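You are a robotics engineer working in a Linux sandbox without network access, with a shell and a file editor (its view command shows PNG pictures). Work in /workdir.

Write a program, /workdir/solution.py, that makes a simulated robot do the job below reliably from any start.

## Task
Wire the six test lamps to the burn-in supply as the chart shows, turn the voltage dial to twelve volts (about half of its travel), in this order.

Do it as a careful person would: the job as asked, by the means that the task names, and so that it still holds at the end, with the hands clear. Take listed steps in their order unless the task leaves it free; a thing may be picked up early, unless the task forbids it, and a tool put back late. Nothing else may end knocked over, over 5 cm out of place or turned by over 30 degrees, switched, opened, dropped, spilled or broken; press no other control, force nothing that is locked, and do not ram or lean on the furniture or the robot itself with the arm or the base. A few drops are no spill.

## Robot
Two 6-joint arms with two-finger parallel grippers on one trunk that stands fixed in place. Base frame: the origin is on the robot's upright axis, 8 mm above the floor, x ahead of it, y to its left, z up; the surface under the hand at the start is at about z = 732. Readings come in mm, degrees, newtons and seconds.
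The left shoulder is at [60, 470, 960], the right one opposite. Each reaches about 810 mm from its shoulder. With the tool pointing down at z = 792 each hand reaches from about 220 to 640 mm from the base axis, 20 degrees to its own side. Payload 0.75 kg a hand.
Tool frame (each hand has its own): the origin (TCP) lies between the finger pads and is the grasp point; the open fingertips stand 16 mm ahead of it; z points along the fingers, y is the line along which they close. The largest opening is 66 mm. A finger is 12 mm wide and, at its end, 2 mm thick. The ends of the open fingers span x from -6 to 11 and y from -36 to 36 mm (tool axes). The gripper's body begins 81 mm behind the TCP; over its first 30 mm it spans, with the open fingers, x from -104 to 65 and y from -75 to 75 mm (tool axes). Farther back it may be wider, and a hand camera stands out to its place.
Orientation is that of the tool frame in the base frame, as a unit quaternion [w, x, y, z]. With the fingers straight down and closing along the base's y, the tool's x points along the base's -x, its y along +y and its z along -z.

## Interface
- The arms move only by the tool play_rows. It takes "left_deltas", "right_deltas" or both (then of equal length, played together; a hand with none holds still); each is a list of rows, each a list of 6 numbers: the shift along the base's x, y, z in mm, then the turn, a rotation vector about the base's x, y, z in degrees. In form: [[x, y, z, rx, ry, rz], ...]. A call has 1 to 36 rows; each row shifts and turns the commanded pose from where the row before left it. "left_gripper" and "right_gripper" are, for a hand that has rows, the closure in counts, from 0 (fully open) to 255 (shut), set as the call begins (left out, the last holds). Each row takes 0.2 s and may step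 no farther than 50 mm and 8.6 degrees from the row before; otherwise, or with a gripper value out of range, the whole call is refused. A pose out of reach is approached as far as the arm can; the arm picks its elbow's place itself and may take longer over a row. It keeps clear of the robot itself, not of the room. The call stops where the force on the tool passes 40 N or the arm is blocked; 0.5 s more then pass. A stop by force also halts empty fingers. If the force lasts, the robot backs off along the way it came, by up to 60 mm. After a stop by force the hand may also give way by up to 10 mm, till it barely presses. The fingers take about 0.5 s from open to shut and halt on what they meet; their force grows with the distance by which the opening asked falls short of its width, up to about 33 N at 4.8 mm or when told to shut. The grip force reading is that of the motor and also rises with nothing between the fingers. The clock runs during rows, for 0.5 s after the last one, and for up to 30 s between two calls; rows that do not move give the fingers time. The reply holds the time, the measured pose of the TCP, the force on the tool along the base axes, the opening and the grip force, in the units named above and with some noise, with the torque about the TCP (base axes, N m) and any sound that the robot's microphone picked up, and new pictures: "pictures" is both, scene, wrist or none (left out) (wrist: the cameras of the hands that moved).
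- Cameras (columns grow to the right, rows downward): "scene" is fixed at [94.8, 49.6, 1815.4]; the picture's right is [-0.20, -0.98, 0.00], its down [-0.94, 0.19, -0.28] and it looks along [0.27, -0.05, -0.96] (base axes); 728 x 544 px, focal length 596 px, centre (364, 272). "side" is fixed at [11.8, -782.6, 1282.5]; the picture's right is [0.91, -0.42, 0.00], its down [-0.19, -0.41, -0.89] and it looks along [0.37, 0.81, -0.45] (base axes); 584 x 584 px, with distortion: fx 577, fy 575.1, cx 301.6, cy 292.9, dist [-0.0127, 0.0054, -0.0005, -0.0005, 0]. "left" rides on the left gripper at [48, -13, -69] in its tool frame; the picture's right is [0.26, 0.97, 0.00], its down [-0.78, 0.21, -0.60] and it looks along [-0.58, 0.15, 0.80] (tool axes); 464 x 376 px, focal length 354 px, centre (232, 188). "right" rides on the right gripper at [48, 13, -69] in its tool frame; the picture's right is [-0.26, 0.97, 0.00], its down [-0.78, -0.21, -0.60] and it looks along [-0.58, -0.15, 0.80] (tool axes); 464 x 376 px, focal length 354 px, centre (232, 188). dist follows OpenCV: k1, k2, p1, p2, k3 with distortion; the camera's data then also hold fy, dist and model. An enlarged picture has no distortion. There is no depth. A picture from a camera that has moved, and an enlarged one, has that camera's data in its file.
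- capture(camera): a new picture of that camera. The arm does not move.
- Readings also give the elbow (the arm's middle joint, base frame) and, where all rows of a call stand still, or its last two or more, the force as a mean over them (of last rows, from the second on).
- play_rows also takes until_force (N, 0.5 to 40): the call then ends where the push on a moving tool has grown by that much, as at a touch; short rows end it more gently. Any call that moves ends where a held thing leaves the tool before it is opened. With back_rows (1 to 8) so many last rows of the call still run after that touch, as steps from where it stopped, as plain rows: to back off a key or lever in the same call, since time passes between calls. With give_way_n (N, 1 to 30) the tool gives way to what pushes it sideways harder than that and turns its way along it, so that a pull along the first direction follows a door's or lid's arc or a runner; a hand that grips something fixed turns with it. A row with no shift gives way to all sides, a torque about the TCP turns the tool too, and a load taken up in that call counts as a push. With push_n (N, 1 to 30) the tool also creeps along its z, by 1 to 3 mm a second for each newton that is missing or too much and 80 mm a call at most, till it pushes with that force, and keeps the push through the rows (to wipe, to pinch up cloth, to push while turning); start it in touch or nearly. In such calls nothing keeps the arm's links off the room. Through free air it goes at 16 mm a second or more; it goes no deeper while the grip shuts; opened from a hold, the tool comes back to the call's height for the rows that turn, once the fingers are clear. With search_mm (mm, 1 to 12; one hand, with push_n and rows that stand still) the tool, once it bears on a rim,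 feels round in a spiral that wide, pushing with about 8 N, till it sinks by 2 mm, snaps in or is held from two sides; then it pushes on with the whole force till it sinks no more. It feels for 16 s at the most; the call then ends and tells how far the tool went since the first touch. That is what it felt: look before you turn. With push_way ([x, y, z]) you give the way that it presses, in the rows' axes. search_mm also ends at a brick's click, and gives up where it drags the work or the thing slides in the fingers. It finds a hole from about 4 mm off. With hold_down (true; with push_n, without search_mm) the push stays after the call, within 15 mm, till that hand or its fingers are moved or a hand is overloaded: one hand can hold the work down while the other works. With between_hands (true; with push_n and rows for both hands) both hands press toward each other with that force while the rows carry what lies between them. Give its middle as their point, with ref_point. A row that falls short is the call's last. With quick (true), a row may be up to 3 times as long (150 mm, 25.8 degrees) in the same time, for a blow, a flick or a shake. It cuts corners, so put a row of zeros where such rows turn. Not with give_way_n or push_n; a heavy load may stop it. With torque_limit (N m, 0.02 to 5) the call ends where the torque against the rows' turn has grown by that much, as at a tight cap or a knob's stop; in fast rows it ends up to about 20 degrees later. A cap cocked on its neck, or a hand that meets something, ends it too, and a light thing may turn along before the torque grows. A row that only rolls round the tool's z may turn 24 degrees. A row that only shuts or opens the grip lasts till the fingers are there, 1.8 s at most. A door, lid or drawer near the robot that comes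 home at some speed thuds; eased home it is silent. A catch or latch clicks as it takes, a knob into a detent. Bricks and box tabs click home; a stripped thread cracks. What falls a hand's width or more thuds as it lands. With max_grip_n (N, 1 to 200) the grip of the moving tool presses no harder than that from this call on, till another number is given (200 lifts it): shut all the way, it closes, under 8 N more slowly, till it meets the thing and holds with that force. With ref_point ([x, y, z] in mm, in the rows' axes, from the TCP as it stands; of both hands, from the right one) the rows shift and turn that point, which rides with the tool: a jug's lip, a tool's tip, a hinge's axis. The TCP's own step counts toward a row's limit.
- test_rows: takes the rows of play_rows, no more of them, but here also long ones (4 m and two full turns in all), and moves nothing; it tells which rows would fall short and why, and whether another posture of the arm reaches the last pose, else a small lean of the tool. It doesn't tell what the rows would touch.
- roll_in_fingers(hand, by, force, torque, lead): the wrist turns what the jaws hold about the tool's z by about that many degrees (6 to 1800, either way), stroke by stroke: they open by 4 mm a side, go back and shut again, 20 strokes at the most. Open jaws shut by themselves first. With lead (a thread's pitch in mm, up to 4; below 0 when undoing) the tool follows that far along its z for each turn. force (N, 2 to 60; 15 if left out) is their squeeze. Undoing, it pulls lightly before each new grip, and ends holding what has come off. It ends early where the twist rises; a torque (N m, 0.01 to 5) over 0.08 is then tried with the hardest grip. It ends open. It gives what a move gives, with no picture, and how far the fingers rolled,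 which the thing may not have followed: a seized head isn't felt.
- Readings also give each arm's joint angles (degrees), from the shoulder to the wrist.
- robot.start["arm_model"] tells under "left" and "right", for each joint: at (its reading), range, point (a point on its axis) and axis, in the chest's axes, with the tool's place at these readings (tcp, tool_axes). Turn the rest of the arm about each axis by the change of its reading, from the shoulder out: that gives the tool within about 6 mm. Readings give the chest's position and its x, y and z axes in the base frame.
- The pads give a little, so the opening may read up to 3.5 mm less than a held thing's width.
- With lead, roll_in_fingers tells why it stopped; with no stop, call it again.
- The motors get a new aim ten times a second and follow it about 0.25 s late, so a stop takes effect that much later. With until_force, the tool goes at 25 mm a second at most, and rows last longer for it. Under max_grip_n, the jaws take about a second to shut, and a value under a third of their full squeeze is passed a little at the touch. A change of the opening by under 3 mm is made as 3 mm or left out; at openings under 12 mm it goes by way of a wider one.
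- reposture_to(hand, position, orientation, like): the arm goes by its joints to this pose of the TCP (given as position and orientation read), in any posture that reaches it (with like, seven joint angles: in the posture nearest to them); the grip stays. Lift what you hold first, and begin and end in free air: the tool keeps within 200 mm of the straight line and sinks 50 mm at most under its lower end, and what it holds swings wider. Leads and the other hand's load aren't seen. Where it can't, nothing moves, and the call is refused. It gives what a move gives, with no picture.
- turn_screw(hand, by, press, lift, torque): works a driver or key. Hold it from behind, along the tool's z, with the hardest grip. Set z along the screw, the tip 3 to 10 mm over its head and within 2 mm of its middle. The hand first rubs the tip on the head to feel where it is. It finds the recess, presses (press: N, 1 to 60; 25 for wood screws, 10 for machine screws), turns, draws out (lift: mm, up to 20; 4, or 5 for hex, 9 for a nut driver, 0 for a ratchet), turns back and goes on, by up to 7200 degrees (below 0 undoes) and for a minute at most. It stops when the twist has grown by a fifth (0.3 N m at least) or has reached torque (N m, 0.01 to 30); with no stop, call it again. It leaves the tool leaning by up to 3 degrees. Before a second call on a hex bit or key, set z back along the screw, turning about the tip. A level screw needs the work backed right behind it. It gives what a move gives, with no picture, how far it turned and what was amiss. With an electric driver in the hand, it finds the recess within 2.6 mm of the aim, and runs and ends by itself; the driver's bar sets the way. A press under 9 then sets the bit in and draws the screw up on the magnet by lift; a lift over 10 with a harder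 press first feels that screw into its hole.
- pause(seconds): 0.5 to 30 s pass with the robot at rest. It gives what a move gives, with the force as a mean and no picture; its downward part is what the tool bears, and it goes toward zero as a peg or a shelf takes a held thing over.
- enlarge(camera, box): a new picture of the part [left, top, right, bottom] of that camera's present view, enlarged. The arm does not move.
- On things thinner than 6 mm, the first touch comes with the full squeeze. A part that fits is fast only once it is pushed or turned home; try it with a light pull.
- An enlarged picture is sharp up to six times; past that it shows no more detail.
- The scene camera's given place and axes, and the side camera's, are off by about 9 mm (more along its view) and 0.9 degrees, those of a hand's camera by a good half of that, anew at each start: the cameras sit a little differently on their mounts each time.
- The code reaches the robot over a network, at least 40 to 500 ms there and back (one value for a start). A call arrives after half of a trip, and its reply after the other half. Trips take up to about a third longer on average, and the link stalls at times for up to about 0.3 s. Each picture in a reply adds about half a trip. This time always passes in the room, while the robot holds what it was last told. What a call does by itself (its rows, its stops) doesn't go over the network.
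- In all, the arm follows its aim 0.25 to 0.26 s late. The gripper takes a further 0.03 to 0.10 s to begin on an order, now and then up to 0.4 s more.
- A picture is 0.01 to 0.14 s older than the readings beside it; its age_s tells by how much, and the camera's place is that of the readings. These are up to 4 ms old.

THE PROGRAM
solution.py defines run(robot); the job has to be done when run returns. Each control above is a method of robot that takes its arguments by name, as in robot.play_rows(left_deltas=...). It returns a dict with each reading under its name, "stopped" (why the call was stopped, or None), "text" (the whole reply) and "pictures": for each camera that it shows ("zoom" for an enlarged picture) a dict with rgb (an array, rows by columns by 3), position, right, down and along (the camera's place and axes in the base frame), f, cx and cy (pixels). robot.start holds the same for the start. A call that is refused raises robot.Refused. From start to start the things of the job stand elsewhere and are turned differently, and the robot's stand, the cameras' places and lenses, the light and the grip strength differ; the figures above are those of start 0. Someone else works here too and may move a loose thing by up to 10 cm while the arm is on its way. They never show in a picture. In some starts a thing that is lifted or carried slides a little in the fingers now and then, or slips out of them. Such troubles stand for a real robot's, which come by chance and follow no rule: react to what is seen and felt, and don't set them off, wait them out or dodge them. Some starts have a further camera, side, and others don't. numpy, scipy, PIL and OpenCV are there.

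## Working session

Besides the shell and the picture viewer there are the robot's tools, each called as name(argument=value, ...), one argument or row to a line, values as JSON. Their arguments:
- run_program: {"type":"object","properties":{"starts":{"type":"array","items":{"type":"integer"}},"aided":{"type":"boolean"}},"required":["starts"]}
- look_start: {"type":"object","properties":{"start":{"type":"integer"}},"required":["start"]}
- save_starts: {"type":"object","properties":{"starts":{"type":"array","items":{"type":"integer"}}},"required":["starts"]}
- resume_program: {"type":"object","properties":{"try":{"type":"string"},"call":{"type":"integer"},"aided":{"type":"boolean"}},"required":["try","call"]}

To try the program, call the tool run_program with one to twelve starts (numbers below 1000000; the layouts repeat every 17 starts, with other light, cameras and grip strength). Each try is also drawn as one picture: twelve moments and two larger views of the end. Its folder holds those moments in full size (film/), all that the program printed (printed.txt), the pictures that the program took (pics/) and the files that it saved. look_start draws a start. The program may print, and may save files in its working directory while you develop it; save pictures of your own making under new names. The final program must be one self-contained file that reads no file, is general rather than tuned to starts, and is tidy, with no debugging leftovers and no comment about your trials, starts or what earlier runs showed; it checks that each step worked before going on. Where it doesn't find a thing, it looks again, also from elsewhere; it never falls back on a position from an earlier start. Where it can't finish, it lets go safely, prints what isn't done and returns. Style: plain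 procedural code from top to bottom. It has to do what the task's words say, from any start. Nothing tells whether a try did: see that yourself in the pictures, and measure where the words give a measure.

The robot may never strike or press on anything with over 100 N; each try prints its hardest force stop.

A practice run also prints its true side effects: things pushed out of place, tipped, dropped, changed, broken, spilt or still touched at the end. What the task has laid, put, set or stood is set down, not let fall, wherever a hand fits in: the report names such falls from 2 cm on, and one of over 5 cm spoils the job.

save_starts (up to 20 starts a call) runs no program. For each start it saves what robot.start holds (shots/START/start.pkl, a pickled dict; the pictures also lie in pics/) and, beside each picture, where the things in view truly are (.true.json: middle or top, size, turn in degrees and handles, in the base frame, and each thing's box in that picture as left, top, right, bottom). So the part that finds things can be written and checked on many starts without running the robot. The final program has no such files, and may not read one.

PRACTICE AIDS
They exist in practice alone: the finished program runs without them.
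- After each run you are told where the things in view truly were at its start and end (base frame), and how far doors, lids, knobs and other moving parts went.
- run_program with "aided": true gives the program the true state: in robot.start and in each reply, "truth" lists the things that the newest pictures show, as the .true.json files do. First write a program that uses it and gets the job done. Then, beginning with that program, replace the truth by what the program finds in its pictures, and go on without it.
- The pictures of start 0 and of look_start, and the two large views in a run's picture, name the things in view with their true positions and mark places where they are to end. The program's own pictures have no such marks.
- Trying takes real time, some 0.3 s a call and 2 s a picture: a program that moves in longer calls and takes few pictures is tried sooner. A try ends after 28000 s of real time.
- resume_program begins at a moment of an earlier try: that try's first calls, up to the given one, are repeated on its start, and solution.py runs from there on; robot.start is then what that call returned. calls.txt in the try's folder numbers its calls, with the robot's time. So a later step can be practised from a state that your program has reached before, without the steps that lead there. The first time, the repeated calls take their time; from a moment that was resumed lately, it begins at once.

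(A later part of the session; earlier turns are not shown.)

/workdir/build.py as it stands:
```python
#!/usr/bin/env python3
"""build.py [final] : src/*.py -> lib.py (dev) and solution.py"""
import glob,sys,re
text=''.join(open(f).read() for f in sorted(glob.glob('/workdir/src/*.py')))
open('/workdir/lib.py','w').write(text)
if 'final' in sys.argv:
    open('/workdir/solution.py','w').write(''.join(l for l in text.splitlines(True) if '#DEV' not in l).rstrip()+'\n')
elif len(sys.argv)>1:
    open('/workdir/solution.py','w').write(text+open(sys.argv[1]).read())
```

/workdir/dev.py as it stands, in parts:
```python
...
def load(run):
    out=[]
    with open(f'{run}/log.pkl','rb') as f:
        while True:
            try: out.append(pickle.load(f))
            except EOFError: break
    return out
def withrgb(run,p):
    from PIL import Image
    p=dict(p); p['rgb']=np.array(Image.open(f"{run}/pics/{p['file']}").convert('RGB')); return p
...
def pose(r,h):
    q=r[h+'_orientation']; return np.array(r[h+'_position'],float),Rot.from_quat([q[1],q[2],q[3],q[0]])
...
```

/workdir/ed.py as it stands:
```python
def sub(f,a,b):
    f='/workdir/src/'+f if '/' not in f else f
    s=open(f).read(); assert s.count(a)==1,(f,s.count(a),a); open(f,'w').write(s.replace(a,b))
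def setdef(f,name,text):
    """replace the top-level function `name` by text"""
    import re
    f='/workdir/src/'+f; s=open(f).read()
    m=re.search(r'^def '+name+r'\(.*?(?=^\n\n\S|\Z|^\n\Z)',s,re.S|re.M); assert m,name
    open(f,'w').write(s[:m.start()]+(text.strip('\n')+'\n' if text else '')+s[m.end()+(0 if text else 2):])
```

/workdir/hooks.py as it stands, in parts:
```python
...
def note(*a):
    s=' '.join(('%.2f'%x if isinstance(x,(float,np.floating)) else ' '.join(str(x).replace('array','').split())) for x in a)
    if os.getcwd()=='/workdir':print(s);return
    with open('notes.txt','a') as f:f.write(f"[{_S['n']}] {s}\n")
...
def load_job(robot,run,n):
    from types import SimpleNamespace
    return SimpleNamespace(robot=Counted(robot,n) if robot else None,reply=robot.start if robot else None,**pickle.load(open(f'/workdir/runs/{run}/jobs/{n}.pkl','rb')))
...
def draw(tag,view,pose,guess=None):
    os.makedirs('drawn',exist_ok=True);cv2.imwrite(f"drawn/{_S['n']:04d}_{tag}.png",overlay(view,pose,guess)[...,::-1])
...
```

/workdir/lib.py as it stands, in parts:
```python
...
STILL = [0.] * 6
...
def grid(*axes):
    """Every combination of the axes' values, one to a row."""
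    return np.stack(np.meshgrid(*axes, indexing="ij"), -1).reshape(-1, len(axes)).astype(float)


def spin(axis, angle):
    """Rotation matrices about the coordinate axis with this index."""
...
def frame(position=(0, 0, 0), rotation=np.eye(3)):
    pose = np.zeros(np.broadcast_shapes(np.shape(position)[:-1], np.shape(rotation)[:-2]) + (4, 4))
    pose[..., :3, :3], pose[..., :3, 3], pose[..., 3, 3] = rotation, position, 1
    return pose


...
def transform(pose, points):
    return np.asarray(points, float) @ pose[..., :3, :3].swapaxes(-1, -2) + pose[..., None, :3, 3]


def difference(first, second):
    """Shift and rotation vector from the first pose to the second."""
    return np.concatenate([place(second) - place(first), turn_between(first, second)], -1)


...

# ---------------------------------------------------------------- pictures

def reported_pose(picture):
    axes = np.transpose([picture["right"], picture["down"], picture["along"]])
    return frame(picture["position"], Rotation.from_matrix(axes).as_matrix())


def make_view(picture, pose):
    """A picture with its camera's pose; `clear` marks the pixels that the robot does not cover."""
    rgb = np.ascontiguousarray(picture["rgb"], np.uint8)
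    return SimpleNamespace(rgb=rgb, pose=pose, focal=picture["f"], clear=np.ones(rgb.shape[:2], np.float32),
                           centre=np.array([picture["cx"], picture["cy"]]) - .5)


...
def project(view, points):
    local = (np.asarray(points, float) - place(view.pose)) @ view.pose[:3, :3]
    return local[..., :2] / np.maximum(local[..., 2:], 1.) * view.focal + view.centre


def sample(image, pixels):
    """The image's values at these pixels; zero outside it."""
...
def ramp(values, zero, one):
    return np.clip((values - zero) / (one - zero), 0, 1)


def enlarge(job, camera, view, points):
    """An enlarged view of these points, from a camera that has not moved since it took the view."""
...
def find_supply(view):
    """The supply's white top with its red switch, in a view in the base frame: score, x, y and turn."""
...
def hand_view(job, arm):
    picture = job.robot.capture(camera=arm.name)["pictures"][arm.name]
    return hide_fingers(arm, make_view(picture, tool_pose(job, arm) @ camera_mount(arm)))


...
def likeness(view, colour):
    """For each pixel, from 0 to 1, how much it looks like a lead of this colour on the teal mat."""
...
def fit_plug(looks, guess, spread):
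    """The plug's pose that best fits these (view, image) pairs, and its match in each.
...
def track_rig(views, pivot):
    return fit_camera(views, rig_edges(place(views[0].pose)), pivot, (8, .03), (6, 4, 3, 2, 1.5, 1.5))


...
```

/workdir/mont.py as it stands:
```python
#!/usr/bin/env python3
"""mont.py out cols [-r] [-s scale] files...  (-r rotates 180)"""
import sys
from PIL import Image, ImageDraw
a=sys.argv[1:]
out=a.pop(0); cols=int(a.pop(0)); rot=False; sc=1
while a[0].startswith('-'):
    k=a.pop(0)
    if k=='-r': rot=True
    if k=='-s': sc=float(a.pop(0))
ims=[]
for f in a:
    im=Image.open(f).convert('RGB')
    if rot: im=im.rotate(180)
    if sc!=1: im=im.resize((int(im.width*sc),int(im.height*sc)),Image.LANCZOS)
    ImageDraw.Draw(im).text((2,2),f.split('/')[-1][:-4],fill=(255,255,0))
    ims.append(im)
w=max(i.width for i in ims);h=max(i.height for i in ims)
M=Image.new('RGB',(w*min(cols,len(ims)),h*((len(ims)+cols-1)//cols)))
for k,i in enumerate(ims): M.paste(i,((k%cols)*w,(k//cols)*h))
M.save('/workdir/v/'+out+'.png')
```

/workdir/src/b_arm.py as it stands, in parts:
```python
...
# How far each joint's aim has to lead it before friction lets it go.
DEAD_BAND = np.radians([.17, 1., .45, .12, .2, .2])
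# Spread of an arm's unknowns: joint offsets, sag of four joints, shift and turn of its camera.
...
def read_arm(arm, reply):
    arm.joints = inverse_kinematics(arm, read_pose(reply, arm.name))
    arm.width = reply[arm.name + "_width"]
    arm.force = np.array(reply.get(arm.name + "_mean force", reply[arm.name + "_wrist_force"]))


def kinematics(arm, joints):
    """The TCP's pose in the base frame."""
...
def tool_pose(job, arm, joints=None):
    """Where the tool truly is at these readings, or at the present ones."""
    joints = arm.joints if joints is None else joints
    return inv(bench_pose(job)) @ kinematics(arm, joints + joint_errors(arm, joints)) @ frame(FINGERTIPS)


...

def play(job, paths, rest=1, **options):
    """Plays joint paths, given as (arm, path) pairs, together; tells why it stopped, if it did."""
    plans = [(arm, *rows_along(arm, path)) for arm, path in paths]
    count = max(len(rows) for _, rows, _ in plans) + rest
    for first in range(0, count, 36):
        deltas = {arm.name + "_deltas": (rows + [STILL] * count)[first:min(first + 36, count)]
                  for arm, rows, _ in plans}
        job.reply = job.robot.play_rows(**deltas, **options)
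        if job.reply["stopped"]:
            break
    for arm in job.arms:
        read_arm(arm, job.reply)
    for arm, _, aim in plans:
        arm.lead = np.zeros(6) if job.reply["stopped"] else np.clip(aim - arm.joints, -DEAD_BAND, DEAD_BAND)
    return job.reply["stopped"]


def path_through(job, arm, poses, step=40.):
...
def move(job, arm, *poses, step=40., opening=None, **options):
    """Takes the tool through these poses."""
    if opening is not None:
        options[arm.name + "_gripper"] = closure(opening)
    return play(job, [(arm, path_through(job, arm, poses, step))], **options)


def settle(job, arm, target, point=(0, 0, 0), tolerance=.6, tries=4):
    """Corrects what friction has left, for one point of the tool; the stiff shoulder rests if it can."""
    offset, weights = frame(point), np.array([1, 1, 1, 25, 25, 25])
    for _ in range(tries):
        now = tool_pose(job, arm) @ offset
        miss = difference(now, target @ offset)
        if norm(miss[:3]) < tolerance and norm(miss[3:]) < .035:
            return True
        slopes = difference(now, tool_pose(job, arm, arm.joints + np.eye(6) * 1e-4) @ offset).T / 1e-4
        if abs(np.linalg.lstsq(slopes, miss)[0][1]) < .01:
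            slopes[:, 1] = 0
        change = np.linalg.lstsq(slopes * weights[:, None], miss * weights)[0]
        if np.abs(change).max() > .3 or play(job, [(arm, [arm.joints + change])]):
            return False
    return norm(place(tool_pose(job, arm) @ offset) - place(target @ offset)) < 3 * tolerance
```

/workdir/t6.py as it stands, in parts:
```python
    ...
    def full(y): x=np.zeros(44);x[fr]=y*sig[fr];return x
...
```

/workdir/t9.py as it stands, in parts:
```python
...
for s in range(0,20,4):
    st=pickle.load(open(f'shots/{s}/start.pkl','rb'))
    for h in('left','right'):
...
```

resume_program(
  try="008_start0",
  call=43,
)

```text
start 0: the program ran to its end; ended at 206 s after 71 calls; force stops 1, the hardest at 40 N; side effects: bi red lead a is still touched; picture: runs/010_start0/film.png
truly, at the start (base frame, mm): red lead middle [380.0, 93.0, 735.0]; red plug middle [390.0, 344.0, 739.0], turned -97.0 degrees; red plug middle [370.0, -158.0, 739.0], turned -35.0 degrees; yellow lead middle [326.0, -150.0, 736.0]; yellow plug middle [281.0, 96.0, 739.0], turned -5.0 degrees; yellow plug middle [369.0, -397.0, 739.0], turned -101.0 degrees; blue lead middle [432.0, -40.0, 735.0]; blue plug middle [436.0, 212.0, 739.0], turned -75.0 degrees; blue plug middle [426.0, -292.0, 739.0], turned -77.0 degrees; white lead middle [310.0, -115.0, 738.0]; white plug middle [319.0, 133.0, 739.0], turned -84.0 degrees; white plug middle [281.0, -363.0, 739.0], turned 175.0 degrees; green lead middle [335.0, -19.0, 735.0]; green plug middle [284.0, 228.0, 739.0], turned -10.0 degrees; green plug middle [380.0, -266.0, 739.0], turned -48.0 degrees; black lead middle [337.0, -43.0, 736.0]
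truly, at the end (base frame, mm): red lead middle [369.0, 187.0, 744.0]; red plug middle [457.0, 374.0, 772.0], turned 178.0 degrees; red plug middle [371.0, -61.0, 739.0], turned 175.0 degrees; yellow lead middle [326.0, -150.0, 736.0]; yellow plug middle [281.0, 96.0, 739.0], turned -5.0 degrees; yellow plug middle [369.0, -397.0, 739.0], turned -101.0 degrees; blue lead middle [432.0, -40.0, 735.0]; blue plug middle [436.0, 212.0, 739.0], turned -75.0 degrees; blue plug middle [426.0, -292.0, 739.0], turned -77.0 degrees; white lead middle [310.0, -115.0, 738.0]; white plug middle [319.0, 133.0, 739.0], turned -84.0 degrees; white plug middle [281.0, -363.0, 739.0], turned 175.0 degrees; green lead middle [335.0, -19.0, 735.0]; green plug middle [284.0, 228.0, 739.0], turned -10.0 degrees; green plug middle [380.0, -266.0, 739.0], turned -48.0 degrees; black lead middle [337.0, -43.0, 736.0]
time_s: 206.2
left_position: [453.1, 371.5, 788.9]
left_orientation: [0.05, 0.058, 0.997, 0.023]
left_wrist_force: [-6.4, 3.5, 1.3]
left_mean force: [-8.01, 3.35, 1.39]
left_wrist_torque: [-0.06, -0.04, 0.01]
left_width: 11.9
left_finger_force: 32.9
left_joint angles: [16.0, 25.3, 0.0, 111.5, -6.2, 38.4, 14.0]
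left_elbow: [235.2, 420.0, 1205.9]
right_position: [354.2, 22.8, 829.9]
right_orientation: [0.175, -0.472, 0.846, 0.178]
right_wrist_force: [-1.9, -2.5, 0.5]
right_mean force: [-1.74, -2.38, -0.25]
right_wrist_torque: [0.06, -0.12, -0.02]
right_width: 66.0
right_finger_force: 0.1
right_joint angles: [56.1, 36.9, 0.0, 85.2, 17.1, 31.5, -14.9]
right_elbow: [187.1, -281.0, 1164.0]
left joints allow a turn about the tool's z of: [190.0, -160.0]
right joints allow a turn about the tool's z of: [190.0, -160.0]
chest position: [-0.1, 0.1, 960.1]
chest axes: [[1.0, 0.0, 0.0], [0.0, 1.0, 0.0], [0.0, 0.0, 1.0]]
stops so far: 1, the hardest at 40 N
```

```bash
cd /workdir && R=$(ls -d runs/*|tail -1); cat $R/notes.txt; python -c "import matplotlib" ; cat > pl.py <<'E'
import numpy as np,cv2
def plot(curves,title='',w=520,h=260):
    im=np.full((h,w,3),255,np.uint8);P=np.vstack([np.c_[c] for c in curves]);lo,hi=P.min(0),P.max(0);hi=hi+1e-9
    for c,col in zip(curves,[(200,0,0),(0,0,200),(0,150,0),(0,0,0)]*3):
        u=((np.c_[c]-lo)/(hi-lo)*[w-20,-(h-35)]+[10,h-10]).astype(np.int32);cv2.polylines(im,[u],False,col,1,cv2.LINE_AA)
        for p in u:cv2.circle(im,tuple(map(int,p)),2,col,-1)
    cv2.putText(im,f'{title} x {lo[0]:.2f}..{hi[0]:.2f} y {lo[1]:.2f}..{hi[1]:.2f}',(5,14),0,.45,(0,0,0));cv2.rectangle(im,(0,0),(w-1,h-1),(150,150,150));return im
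E
python - <<E
from pl import *
o=np.load('$R/out.npy')[:48];c=np.degrees(o[...,:6]);q=np.degrees(o[...,6:12])
ims=[plot([(q[:,a,j]-q[0,a,j],(c-q)[:,a,j]) for a in(0,1)],f'j{j} lead vs q') for j in range(6)]
cv2.imwrite('v/a.png',np.vstack([np.hstack(ims[:3]),np.hstack(ims[3:])]))
E
```

```text
[91] 48
[102] STOPPED stopped in row 2 (left hand): the force on the tool passed its limit at 40 N (the readings are from after the stop); the commanded pose is now the measured oneTraceback (most recent call last):
  File "<string>", line 1, in <module>
    import matplotlib
ModuleNotFoundError: No module named 'matplotlib'
```

View /workdir/v/a.png

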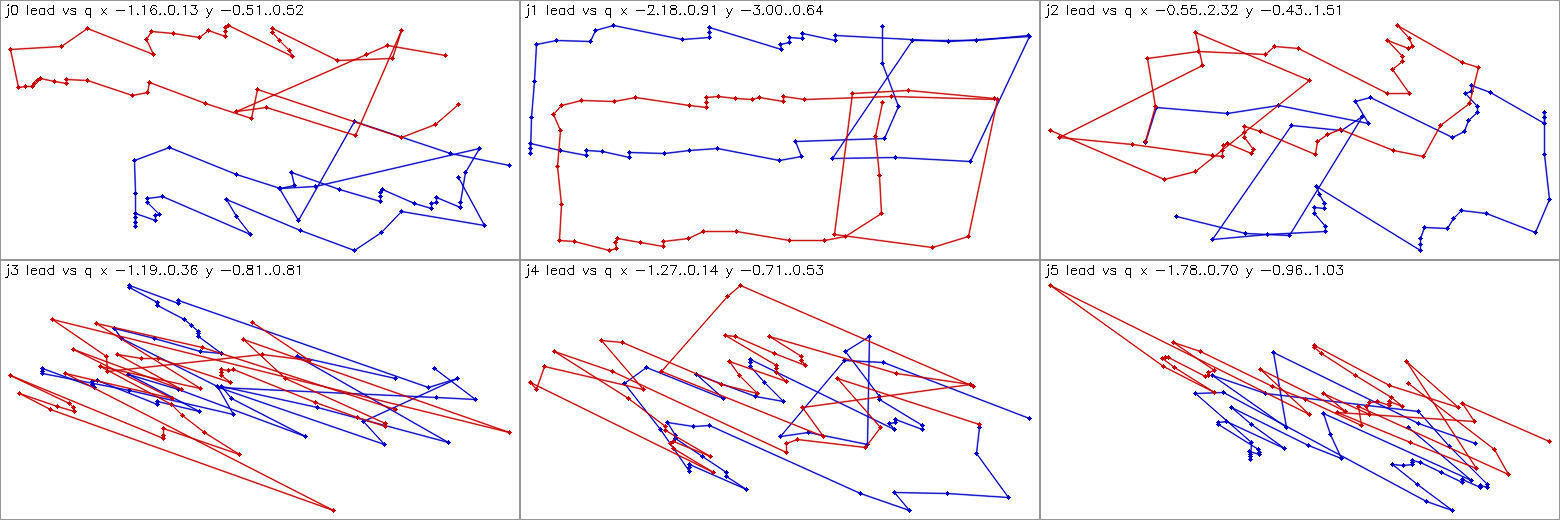

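```bash
cd /workdir && python - <<E
from lib import *; import dev
np.set_printoptions(precision=2)
R='runs/010_start0';o=np.load(R+'/out.npy');L=dev.load(R);c=np.degrees(o[...,:6]);q=np.degrees(o[...,6:12])
for i in list(range(0,14))+list(range(40,60)):
    r=L[i]['reply'];j=np.array(r['left_joint angles'])[[0,1,3,4,5,6]]*[-1,1,1,-1,1,-1]+[0,11.22,-11.22,0,0,0]
    print(i,' '.join(str(a).replace('  ',' ') for a in(c[i,0]-c[0,0],j,(q[i,0]-j)[2:].round(1),o[i,0,12:15].round(1))))
E
```

```text
0 [0. 0. 0. 0. 0. 0.] [-19.2  32.22 108.28  8.9  30.3 -20.2 ] [ 0.  0.1 -0.1 -0.2] [ 2.3 -2.1 4.7]
1 [-0.15 -0.6  0.36 -0.15 -0.15 -0.15] [-19.2  32.22 108.38  8.8  30.3 -20.2 ] [-0. -0.1 -0.1 0.1] [ 3.7 -1.5 1.5]
2 [-0.3 -1.2  0.72 -0.3 -0.3 -0.3 ] [-19.3  32.22 108.88  9.1  30.2 -20.7 ] [-0.1 0.1 0.1 -0.1] [ 7.6 -2. -1.7]
3 [-0.45 -1.8  1.08 -0.45 -0.45 -0.45] [-19.4  32.22 109.08  8.8  30.2 -20.7 ] [-0. -0. -0.1 -0.1] [ 9.6 -3.1 -5.3]
4 [-0.6 -2.4  1.44 -0.6 -0.6 -0.6 ] [-19.5  31.72 109.58  8.6  30.  -20.8 ] [-0. -0.1 -0.  0.1] [11. -2.6 -5.4]
5 [-0.65 -2.6  1.56 -0.65 -0.65 -0.65] [-19.6  31.72 109.58  8.6  30.  -21. ] [-0.1 -0.1 0.  0.1] [10.2 -3.1 -5.6]
6 [-0.7 -2.8  1.68 -0.7 -0.7 -0.7 ] [-19.8  31.52 109.58  8.6  30.  -21.1 ] [-0.  0.1 -0.1 -0.2] [ 9.6 -2.2 -6.1]
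7 [-0.75 -3.  1.8 -0.75 -0.75 -0.75] [-19.8  31.12 110.08  8.3  29.5 -21.2 ] [-0.  0.1 -0.  0. ] [ 9.3 -3.1 -5.7]
8 [-0.8 -3.2  1.92 -0.8 -0.8 -0.8 ] [-19.8  31.02 110.08  8.3  29.5 -21.2 ] [ 0. -0.1 -0.1 0.2] [ 7.8 -2.2 -7.1]
9 [-0.85 -3.4  2.04 -0.85 -0.85 -0.85] [-20.  30.92 110.08  8.3  29.5 -21.2 ] [ 0.1 0.1 -0.1 -0.1] [ 8.3 -2.2 -7.2]
10 [-0.9 -3.6  2.16 -0.9 -0.9 -0.9 ] [-20.  30.62 110.18  8.1  29.5 -21.2 ] [ 0.  0.2 -0.1 -0.2] [10.5 -3.2 -6.3]
11 [-0.92 -3.68 2.21 -0.92 -0.92 -0.92] [-20.  30.62 110.18  8.1  29.5 -21.2 ] [ 0.  0.2 -0.1 -0.2] [10.2 -3.5 -6.2]
12 [-0.94 -3.76 2.26 -0.94 -0.94 -0.94] [-20.  30.42 110.18  8.  29.5 -21.1 ] [-0.1 0.1 -0. -0.1] [ 9.1 -3.5 -7. ]
13 [-0.96 -3.84 2.3 -0.96 -0.96 -0.96] [-20.  30.32 110.18  8.  29.5 -21.1 ] [-0.  0.1 0. -0.1] [ 9.5 -3.4 -7.1]
40 [ 0.19 0.76 -0.46 0.19 0.19 0.19] [-19.1  33.12 108.68  9.  30.  -20. ] [-0.  0.2 -0.1 -0.4] [-10.3  2.7  2.1]
41 [ 0.19 0.76 -0.46 0.19 0.19 0.19] [-19.1  33.12 108.68  9.  30.  -20. ] [-0.  0.2 -0.1 -0.4] [-10.2  2.6  2. ]
42 [-0.41 -1.64 0.98 -0.41 -0.41 -0.41] [-19.5  32.72 109.08  8.9  30.  -21. ] [ 0.  0. -0.1 -0.1] [10.3 -2.8 -5.6]
43 [-0.51 -2.04 1.22 -0.51 -0.51 -0.51] [-19.6  32.32 109.38  8.8  29.7 -21.1 ] [ 0.  0.2 0. -0.3] [10.9 -3. -5.4]
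44 [-0.61 -2.44 1.46 -0.61 -0.61 -0.61] [-19.6  31.92 109.48  8.6  29.7 -21.1 ] [ 0. -0.1 -0.  0.1] [10.1 -3.2 -6.3]
45 [-0.01 -0.04 0.02 -0.01 -0.01 -0.01] [-19.5  32.42 109.08  9.2  30.  -21. ] [ 0. -0. -0.1 -0.1] [-8.8 2.4 2. ]
46 [ 0.09 0.36 -0.22 0.09 0.09 0.09] [-19.2  32.82 108.88  9.1  30.  -20.1 ] [-0.  0.2 -0. -0.3] [-10.  2.9  2.3]
47 [ 0.19 0.76 -0.46 0.19 0.19 0.19] [-19.1  33.12 108.58  9.1  30.2 -20. ] [-0.1 0.  0.2 -0.1] [-10.2  3.  2.2]
48 [ 2.25 1.52 -1.9 -0.54 0.66 2.9 ] [-17.  34.02 107.08  8.4  30.6 -17.2 ] [ 0.  0.2 -0.1 -0.4] [-10.6  2.5  2.3]
49 [ 2.44 1.76 -2.81 -0.76 1.31 3.33] [-16.9  34.32 106.08  8.2  31.2 -16.9 ] [-0. -0.1 -0.  0.1] [-10.5  2.4  1.9]
50 [ 2.62 2.01 -3.74 -0.97 1.96 3.74] [-16.6  34.62 105.18  8.  31.9 -16.4 ] [-0.  0.1 -0. -0.1] [-10.4  2.3  1.7]
51 [ 2.8  2.27 -4.67 -1.17 2.61 4.14] [-16.6  34.82 104.28  7.8  32.5 -16.1 ] [-0.  0.2 -0. -0.2] [-10.6  2.2  2. ]
52 [ 2.98 2.53 -5.61 -1.36 3.26 4.52] [-16.3  35.12 103.28  7.6  33.3 -15.7 ] [-0.  0.1 -0. -0.1] [-11.1  2.3  2.1]
53 [ 3.15 2.81 -6.56 -1.54 3.92 4.89] [-16.3  35.32 102.78  7.3  34.1 -15.2 ] [-0.  0.2 -0. -0.2] [-15.7  2.6  3.1]
54 [ 3.32 3.09 -7.51 -1.71 4.57 5.25] [-16.2  35.82 102.08  7.1  35.2 -15. ] [-0.1 0.  0.1 -0. ] [-21.7  3.4  4.3]
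55 [ 3.49 3.37 -8.47 -1.86 5.23 5.59] [-16.2  36.12 101.38  6.8  36.2 -14.7 ] [-0.1 0.1 0.1 -0.2] [-27.8  4.2  6.3]
56 [ 3.65 3.65 -9.43 -2.  5.89 5.92] [-16.1  36.52 100.58  6.5  37.4 -14.3 ] [-0.1 0.1 -0.1 -0.1] [-33.6  4.6  7.6]
57 [ 3.82  3.94 -10.4  -2.13  6.55  6.23] [-16.1  36.82 100.08  6.2  38.2 -14. ] [-0.1 0. -0. -0. ] [-38.1  4.9  8.4]
58 [ 3.98  4.23 -11.37 -2.25  7.21  6.53] [-16.  37.02 99.68  6.1  38.9 -13.9 ] [-0. -0.1 -0.1 0.1] [ 2.2 -0.9 2. ]
59 [ 3.98  3.68 -11.44 -2.33  7.83  6.63] [-16.1  37.02 99.68  6.1  38.9 -13.9 ] [-0. -0.1 -0.1 0.1] [ 3.7 -1. -3.1]
```

```bash
cd /workdir
python - <<'E'
from ed import *
sub('b_arm.py','''    for arm in job.arms:
        read_arm(arm, job.reply)
    for arm, _, aim in plans:
        arm.lead = np.zeros(6) if job.reply["stopped"] else np.clip(aim - arm.joints, -DEAD_BAND, DEAD_BAND)
    return''','''    for arm, _, aim in plans:
        before = arm.joints
        read_arm(arm, job.reply)
        arm.lead = np.zeros(6) if job.reply["stopped"] else remaining_lead(aim - arm.joints, arm.joints - before)
    return''')
sub('b_arm.py','''def play(''','''def remaining_lead(lag, moved):
    """A joint that has followed its aim has stopped near the edge of its dead band."""
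    slid = ramp(np.abs(moved), .001, .003) * ramp(np.abs(moved), -.03, .015)
    way = np.sign(np.where(np.abs(lag) > .5 * DEAD_BAND + .003, lag, moved))
    return np.clip(lag + slid * (way * DEAD_BAND - lag), -DEAD_BAND - .001, DEAD_BAND + .001)


def play(''')
sub('b_arm.py','[.17, 1., .45, .12, .2, .2])','[.15, 1.05, .33, .1, .15, .15])\n# Give of each joint under load, in radians for a N mm.\nGIVE = np.radians(1e-3) / np.array([2.4, 7.7, 6.1, 3., 4.2, 2.])')
sub('b_arm.py','''def settle(''','''def jacobian(job, arm, offset):
    """How a frame that rides with the tool shifts and turns with each joint."""
    nudged = tool_pose(job, arm, arm.joints + np.eye(6) * 1e-4)
    return difference(tool_pose(job, arm) @ offset, nudged @ offset).T / 1e-4


def settle(''')
sub('b_arm.py','difference(now, tool_pose(job, arm, arm.joints + np.eye(6) * 1e-4) @ offset).T / 1e-4','jacobian(job, arm, offset)')
E
cat > x2.py <<'E'

def snap(job,other,arm,tag):
    g=tool_pose(job,arm)@arm.held
    z=enlarge(job,other.name,job.v,np.array([0,job.y,42])+grid([-65,8],[-15,15],[-22,22]))
    p,m=fit_plug([(z,likeness(z,'red'))],g,[3,0,3,0,.15,0]);draw(tag,z,p,g);note('   seen',pp(p),m*100)
def st(job,arm,t):note(t,pp(tool_pose(job,arm)@arm.held@frame(24*X))-[0,job.y,42,0,0,0],'F',arm.force.round(),[l for l in job.reply['text'].splitlines() if 'ound' in l or 'click' in l] or '')
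def nudge(job,arm,dq):
    a=arm.joints+arm.lead;row=difference(kinematics(arm,a),kinematics(arm,a+dq));row[3:]=np.degrees(row[3:])
    job.reply=job.robot.play_rows(**{arm.name+'_deltas':[(row/2).tolist()]*2+[STILL]*2});read_arm(arm,job.reply);arm.lead=a+dq-arm.joints
    if job.reply['stopped']:arm.lead*=0
def run(robot):
    job=load_job(robot,'008_start0',43);L,R=job.arms;job.y=390
    job.v=hand_view(job,R);job.v.pose=track_rig([job.v],np.array([0,390,42.])).pose
    tip=L.held@frame(24*X)
    at=lambda x,dy=0,dz=0:frame((x,390+dy,42+dz))@inv(tip)
    for dy,dz in((0,1.5),(1.5,1.5),(0,3)):
        for x in(-15,-10,-6,-2,1):move(job,L,at(x,dy,dz),rest=2);st(job,L,x)
        snap(job,R,L,'a');load=0;blocked=False
        for i in range(9):
            now=tool_pose(job,L)@tip;x=now[0,3];J=jacobian(job,L,tip)
            want=difference(now,at(x,dy,dz)@tip)*.7+[0 if blocked else 3,0,0,0,0,0]
            dq=np.linalg.solve(J,want)+(GIVE*J[0]*5 if blocked else 0)
            nudge(job,L,dq);st(job,L,'F' if blocked else 'x');blocked=(tool_pose(job,L)@tip)[0,3]-x<1.5
            if L.force[0]<-35:break
        snap(job,R,L,'b')
        for i in range(5):
            x=(tool_pose(job,L)@tip)[0,3]
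            if x<-15:break
            move(job,L,at(x-10,dy,dz),rest=2);st(job,L,'back')
        snap(job,R,L,'c')
E
python build.py x2.py
```

```text
(no output)
```

resume_program(
  try="008_start0",
  call=43,
)

```text
start 0: the program ran to its end; ended at 174 s after 61 calls; force stops 0; side effects: bi red lead a is still touched; picture: runs/011_start0/film.png
truly, at the start (base frame, mm): red lead middle [380.0, 93.0, 735.0]; red plug middle [390.0, 344.0, 739.0], turned -97.0 degrees; red plug middle [370.0, -158.0, 739.0], turned -35.0 degrees; yellow lead middle [326.0, -150.0, 736.0]; yellow plug middle [281.0, 96.0, 739.0], turned -5.0 degrees; yellow plug middle [369.0, -397.0, 739.0], turned -101.0 degrees; blue lead middle [432.0, -40.0, 735.0]; blue plug middle [436.0, 212.0, 739.0], turned -75.0 degrees; blue plug middle [426.0, -292.0, 739.0], turned -77.0 degrees; white lead middle [310.0, -115.0, 738.0]; white plug middle [319.0, 133.0, 739.0], turned -84.0 degrees; white plug middle [281.0, -363.0, 739.0], turned 175.0 degrees; green lead middle [335.0, -19.0, 735.0]; green plug middle [284.0, 228.0, 739.0], turned -10.0 degrees; green plug middle [380.0, -266.0, 739.0], turned -48.0 degrees; black lead middle [337.0, -43.0, 736.0]
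truly, at the end (base frame, mm): red lead middle [360.0, 171.0, 747.0]; red plug middle [429.0, 363.0, 777.0], turned 174.0 degrees; red plug middle [372.0, -77.0, 739.0], turned 148.0 degrees; yellow lead middle [326.0, -150.0, 736.0]; yellow plug middle [281.0, 96.0, 739.0], turned -5.0 degrees; yellow plug middle [369.0, -397.0, 739.0], turned -101.0 degrees; blue lead middle [432.0, -40.0, 735.0]; blue plug middle [436.0, 212.0, 739.0], turned -75.0 degrees; blue plug middle [426.0, -292.0, 739.0], turned -77.0 degrees; white lead middle [310.0, -115.0, 738.0]; white plug middle [319.0, 133.0, 739.0], turned -84.0 degrees; white plug middle [281.0, -363.0, 739.0], turned 175.0 degrees; green lead middle [335.0, -19.0, 735.0]; green plug middle [284.0, 228.0, 739.0], turned -10.0 degrees; green plug middle [380.0, -266.0, 739.0], turned -48.0 degrees; black lead middle [337.0, -43.0, 736.0]
```

```bash
cd /workdir && R=$(ls -d runs/*|tail -1); cat $R/notes.txt; grep -v allow $R/texts.txt | head -3; python mont.py a 3 -r -s 0.8 $R/drawn/*
```

```text
[45] -15 [-14.2 1.2 1.2 -0.2 0.2 -0.1] F [-4. 2. -6.] 
[46] -10 [-12.5 1.3 -2.6 0.1 0.6 0.3] F [-9. 3. 2.] 
[47] -6 [-5.8 -0.5 1.4 0. -0.2 0.2] F [-10. 3. 2.] 
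[48] -2 [-1.3 -0.3 1.1 -0. 0.1 -0.3] F [-10. 3. 2.] 
[49] 1 [ 0.5 0.4 1.6 0.1 -0.2 0.2] F [-10. 5. 2.] 
[50] seen [-23.6 390.4 43.5 0.1 0.2 0.2] [59.9]
[51] x [ 2.7 -0.5 0.5 -0.3 0.2 0.4] F [-12. 4. 2.] 
[52] x [ 2.9 -0.8 0.3 -0.1 0.5 -0. ] F [-18. 5. 6.] 
[53] F [ 4.8 0.8 1. 0.2 0.3 -0. ] F [-14. 3. 4.] 
[54] x [ 7. 0.9 1.1 0.2 0.3 -0.1] F [-18. 4. 5.] 
[55] x [ 9. 0.5 1. 0.1 0.1 -0. ] F [-22. 7. 5.] 
[56] x [11.3 0.7 1. 0.1 0.3 0.1] F [-24. 7. 6.] 
[57] x [11.4 0.8 0.3 0.2 0.7 0.3] F [-30. 9. 9.] 
[58] F [11.7 0.6 -0.4 0.1 0.7 0.3] F [-23. 5. 12.] 
[59] F [12. 0.7 -0.5 -0. 0.4 0.3] F [-25. 4. 13.] 
[60] seen [-12.8 390.7 41.7 -0. 0.4 0.3] [64.8]
[61] back [ 8.5 0.6 0.2 -0.2 -0.5 0. ] F [ 21. -4. -13.] 
[62] back [-5. -1. 4.4 0.2 0.4 -0. ] F [11. -3. -7.] 
[63] back [-16.1 0.8 2. -0.1 -0.1 -0.2] F [11. -3. -4.] 
[64] seen [-40.6 390.8 44.5 -0.1 -2.1 -0.2] [58.7]
[65] -15 [-16.7 2.2 -1.3 -0.1 0.6 0.4] F [-9. 4. 1.] 
[66] -10 [-10.9 0.7 1.5 0.3 -0. 0. ] F [-10. 3. 2.] 
[67] -6 [-6.7 1.3 1. -0.3 0.2 0.1] F [-11. 3. 2.] 
[68] -2 [-2.1 1.7 1.4 0.2 -0.1 -0.1] F [-10. 3. 2.] 
[69] 1 [ 1.9 0.8 2.3 0.2 0.1 -0. ] F [-11. 3. 2.] 
[70] seen [-23.1 390.7 44.4 0.2 -0.9 -0. ] [60.7]
[71] x [ 3. 1.5 0.4 -0.1 0.4 -0. ] F [-11. 2. 3.] 
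[72] F [ 4. 1.4 0.5 -0. 0.3 0.1] F [-9. 0. 2.] 
[73] F [ 4.2 1.4 0.4 -0.1 0.2 0. ] F [-18. 2. 1.] 
[74] F [ 5.7 1.2 0.6 -0.1 -0.2 -0.1] F [-15. -1. -1.] 
[75] x [ 7.4 1. 0.7 -0.3 -0.3 -0.1] F [-22. 2. -3.] 
[76] x [9. 1.1 0.5 0.2 0.1 0.1] F [-24. 2. -2.] 
[77] x [11.7 1.2 0.7 0.3 0.3 0. ] F [-25. 1. -3.] 
[78] x [11.7 1.1 0.6 0.2 0.5 0. ] F [-31. 2. 1.] 
[79] F [11.8 1.1 0.5 0. 0.6 -0.2] F [-30. -1. 4.] 
[80] seen [-13.2 391.1 42.3 0. 1.8 -0.2] [66.3]
[81] back [ 7.1 0.8 0.8 -0.6 -1. -0. ] F [ 21. -6. -12.] 
[82] back [-3.7 1.4 4.4 0.3 0.4 -0.2] F [10. -3. -7.] 
[83] back [-16. 2.4 1.8 0.2 0.3 -0.1] F [11. -3. -5.] 
[84] seen [-40.7 392.3 44.1 0.2 -0.6 -0.1] [59.3]
[85] -15 [-15.5 -0.2 2.6 -0.3 0.1 0.2] F [-1. 1. -6.] 
[86] -10 [-12. 0.6 -0.1 0.1 0.3 -0.2] F [-10. 2. 2.] 
[87] -6 [-6.5 0.1 2.7 0.2 -0. -0.2] F [-11. 3. 2.] 
[88] -2 [-1.4 -0.1 2.8 -0.1 0.2 0.2] F [-10. 3. 1.] 
[89] 1 [-0.5 0.1 2.5 -0.2 0.1 0.4] F [-10. 3. 3.] 
[90] seen [-25.8 390.2 44.6 -0.2 0.2 0.4] [60.1]
[91] x [ 2.8 -0.6 2.2 0.2 0.1 -0.1] F [-12. 3. 2.] 
[92] x [ 3.6 -0.3 1.4 0.3 0.5 -0.1] F [-15. 4. 2.] 
[93] F [ 3.4 0.3 1.6 -0.1 0.4 0.1] F [-13. 2. 1.] 
[94] F [ 3.6 0.2 1.5 -0.1 0.4 -0. ] F [-13. 0. 2.] 
[95] F [ 7.2 1.1 2.3 0.3 -0.4 -0.3] F [-14. -0. -0.] 
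[96] x [ 8.1 0.8 2.1 0.3 0.1 -0.1] F [-26. 4. -2.] 
[97] F [8.5 0.8 2.2 0.2 0.1 0.1] F [-25. 3. -2.] 
[98] F [8.3 0.9 2.6 0.2 0.1 0.1] F [-32. 5. -5.] 
[99] F [8.4 0.9 2.6 0.2 0.1 0.1] F [-33. 3. -1.] 
[100] seen [-17.3 390.8 43.5 0.2 5.4 0.1] [64.2]
[101] back [ 7.7 0.6 3.6 0.3 -1.1 -0.4] F [ 29. -5. -17.] 
[102] back [-8.8 -1.8 4.8 -0.2 0.7 0. ] F [10. -3. -7.] 
[103] back [-25.5 0.8 0.6 -0.1 1. 0.3] F [11. -3. -5.] 
[104] seen [-50.8 390.8 41.5 -0.1 9.1 0.3] [60.6]
[56] ['heard: snap']
[62] ['heard: pop']
[77] ['heard: snap']
```

View /workdir/v/a.png

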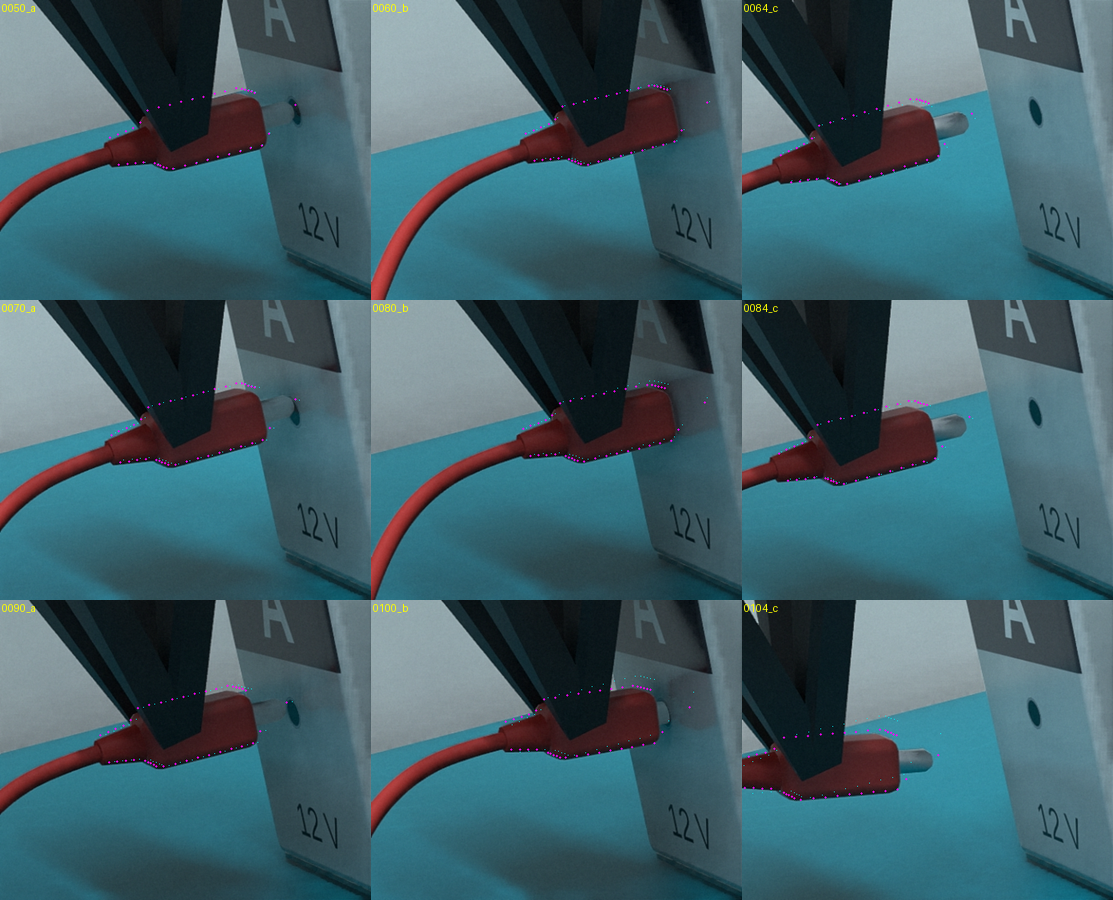

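```bash
cd /workdir
python - <<'E'
import dev,glob,pickle
print([e['reply'].get('heard') for e in dev.load('runs/011_start0') if 'heard' in e['reply']['text']])
from lib import *
for s in range(17):
    p=pickle.load(open(f'shots/{s}/start.pkl','rb'))['pictures']['scene'];_,x,y,yaw=find_supply(make_view(p,reported_pose(p)));d=transform(frame((x,y,0),spin(2,yaw)),[[31.6,-87.2,0]])[0]
    print(s,int(x),int(y),round(yaw*57.3),int(np.hypot(d[0]-60,d[1]+470)),int(np.hypot(d[0]-60,d[1]-470)),end=' | ')
E
P=runs/005_start0/pics; python - <<'E'
import cv2,numpy as np,pickle,dev
from lib import *
ims=[]
a=cv2.imread('runs/005_start0/pics/017_zoom.png')[130:290,440:584];ims.append(cv2.resize(a,(360,400),interpolation=cv2.INTER_CUBIC))
T=pickle.load(open('tiles.pkl','rb'))
for s in(2,4,6,0):
    run=f'runs/006_start{s}';e=[e for e in dev.load(run) if e['tag']=='row'][1];v=make_view(dev.withrgb(run,e['reply']['pictures']['zoom']),T[s][0].pose)
    ims.append(sample(v.rgb,project(v,grid(np.arange(100,0,-.25),np.arange(-42,-132,-.25),[84]).reshape(400,360,3)))[...,::-1])
cv2.imwrite('v/a.png',np.hstack(ims))
E
```

```text
['snap', 'pop', 'snap', 'pop']
0 466 -36 0 558 737 | 1 500 41 -2 632 698 | 2 444 -30 0 545 719 | 3 544 28 -8 648 733 | 4 474 18 0 599 699 | 5 538 23 -6 642 733 | 6 424 33 -5 568 653 | 7 480 40 2 621 686 | 8 474 66 0 632 663 | 9 448 -25 -3 546 716 | 10 528 104 0 697 674 | 11 470 7 -5 583 702 | 12 524 22 5 647 732 | 13 548 73 3 696 712 | 14 454 99 3 647 626 | 15 460 -31 -3 552 728 | 16 504 22 0 624 715 | 
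```

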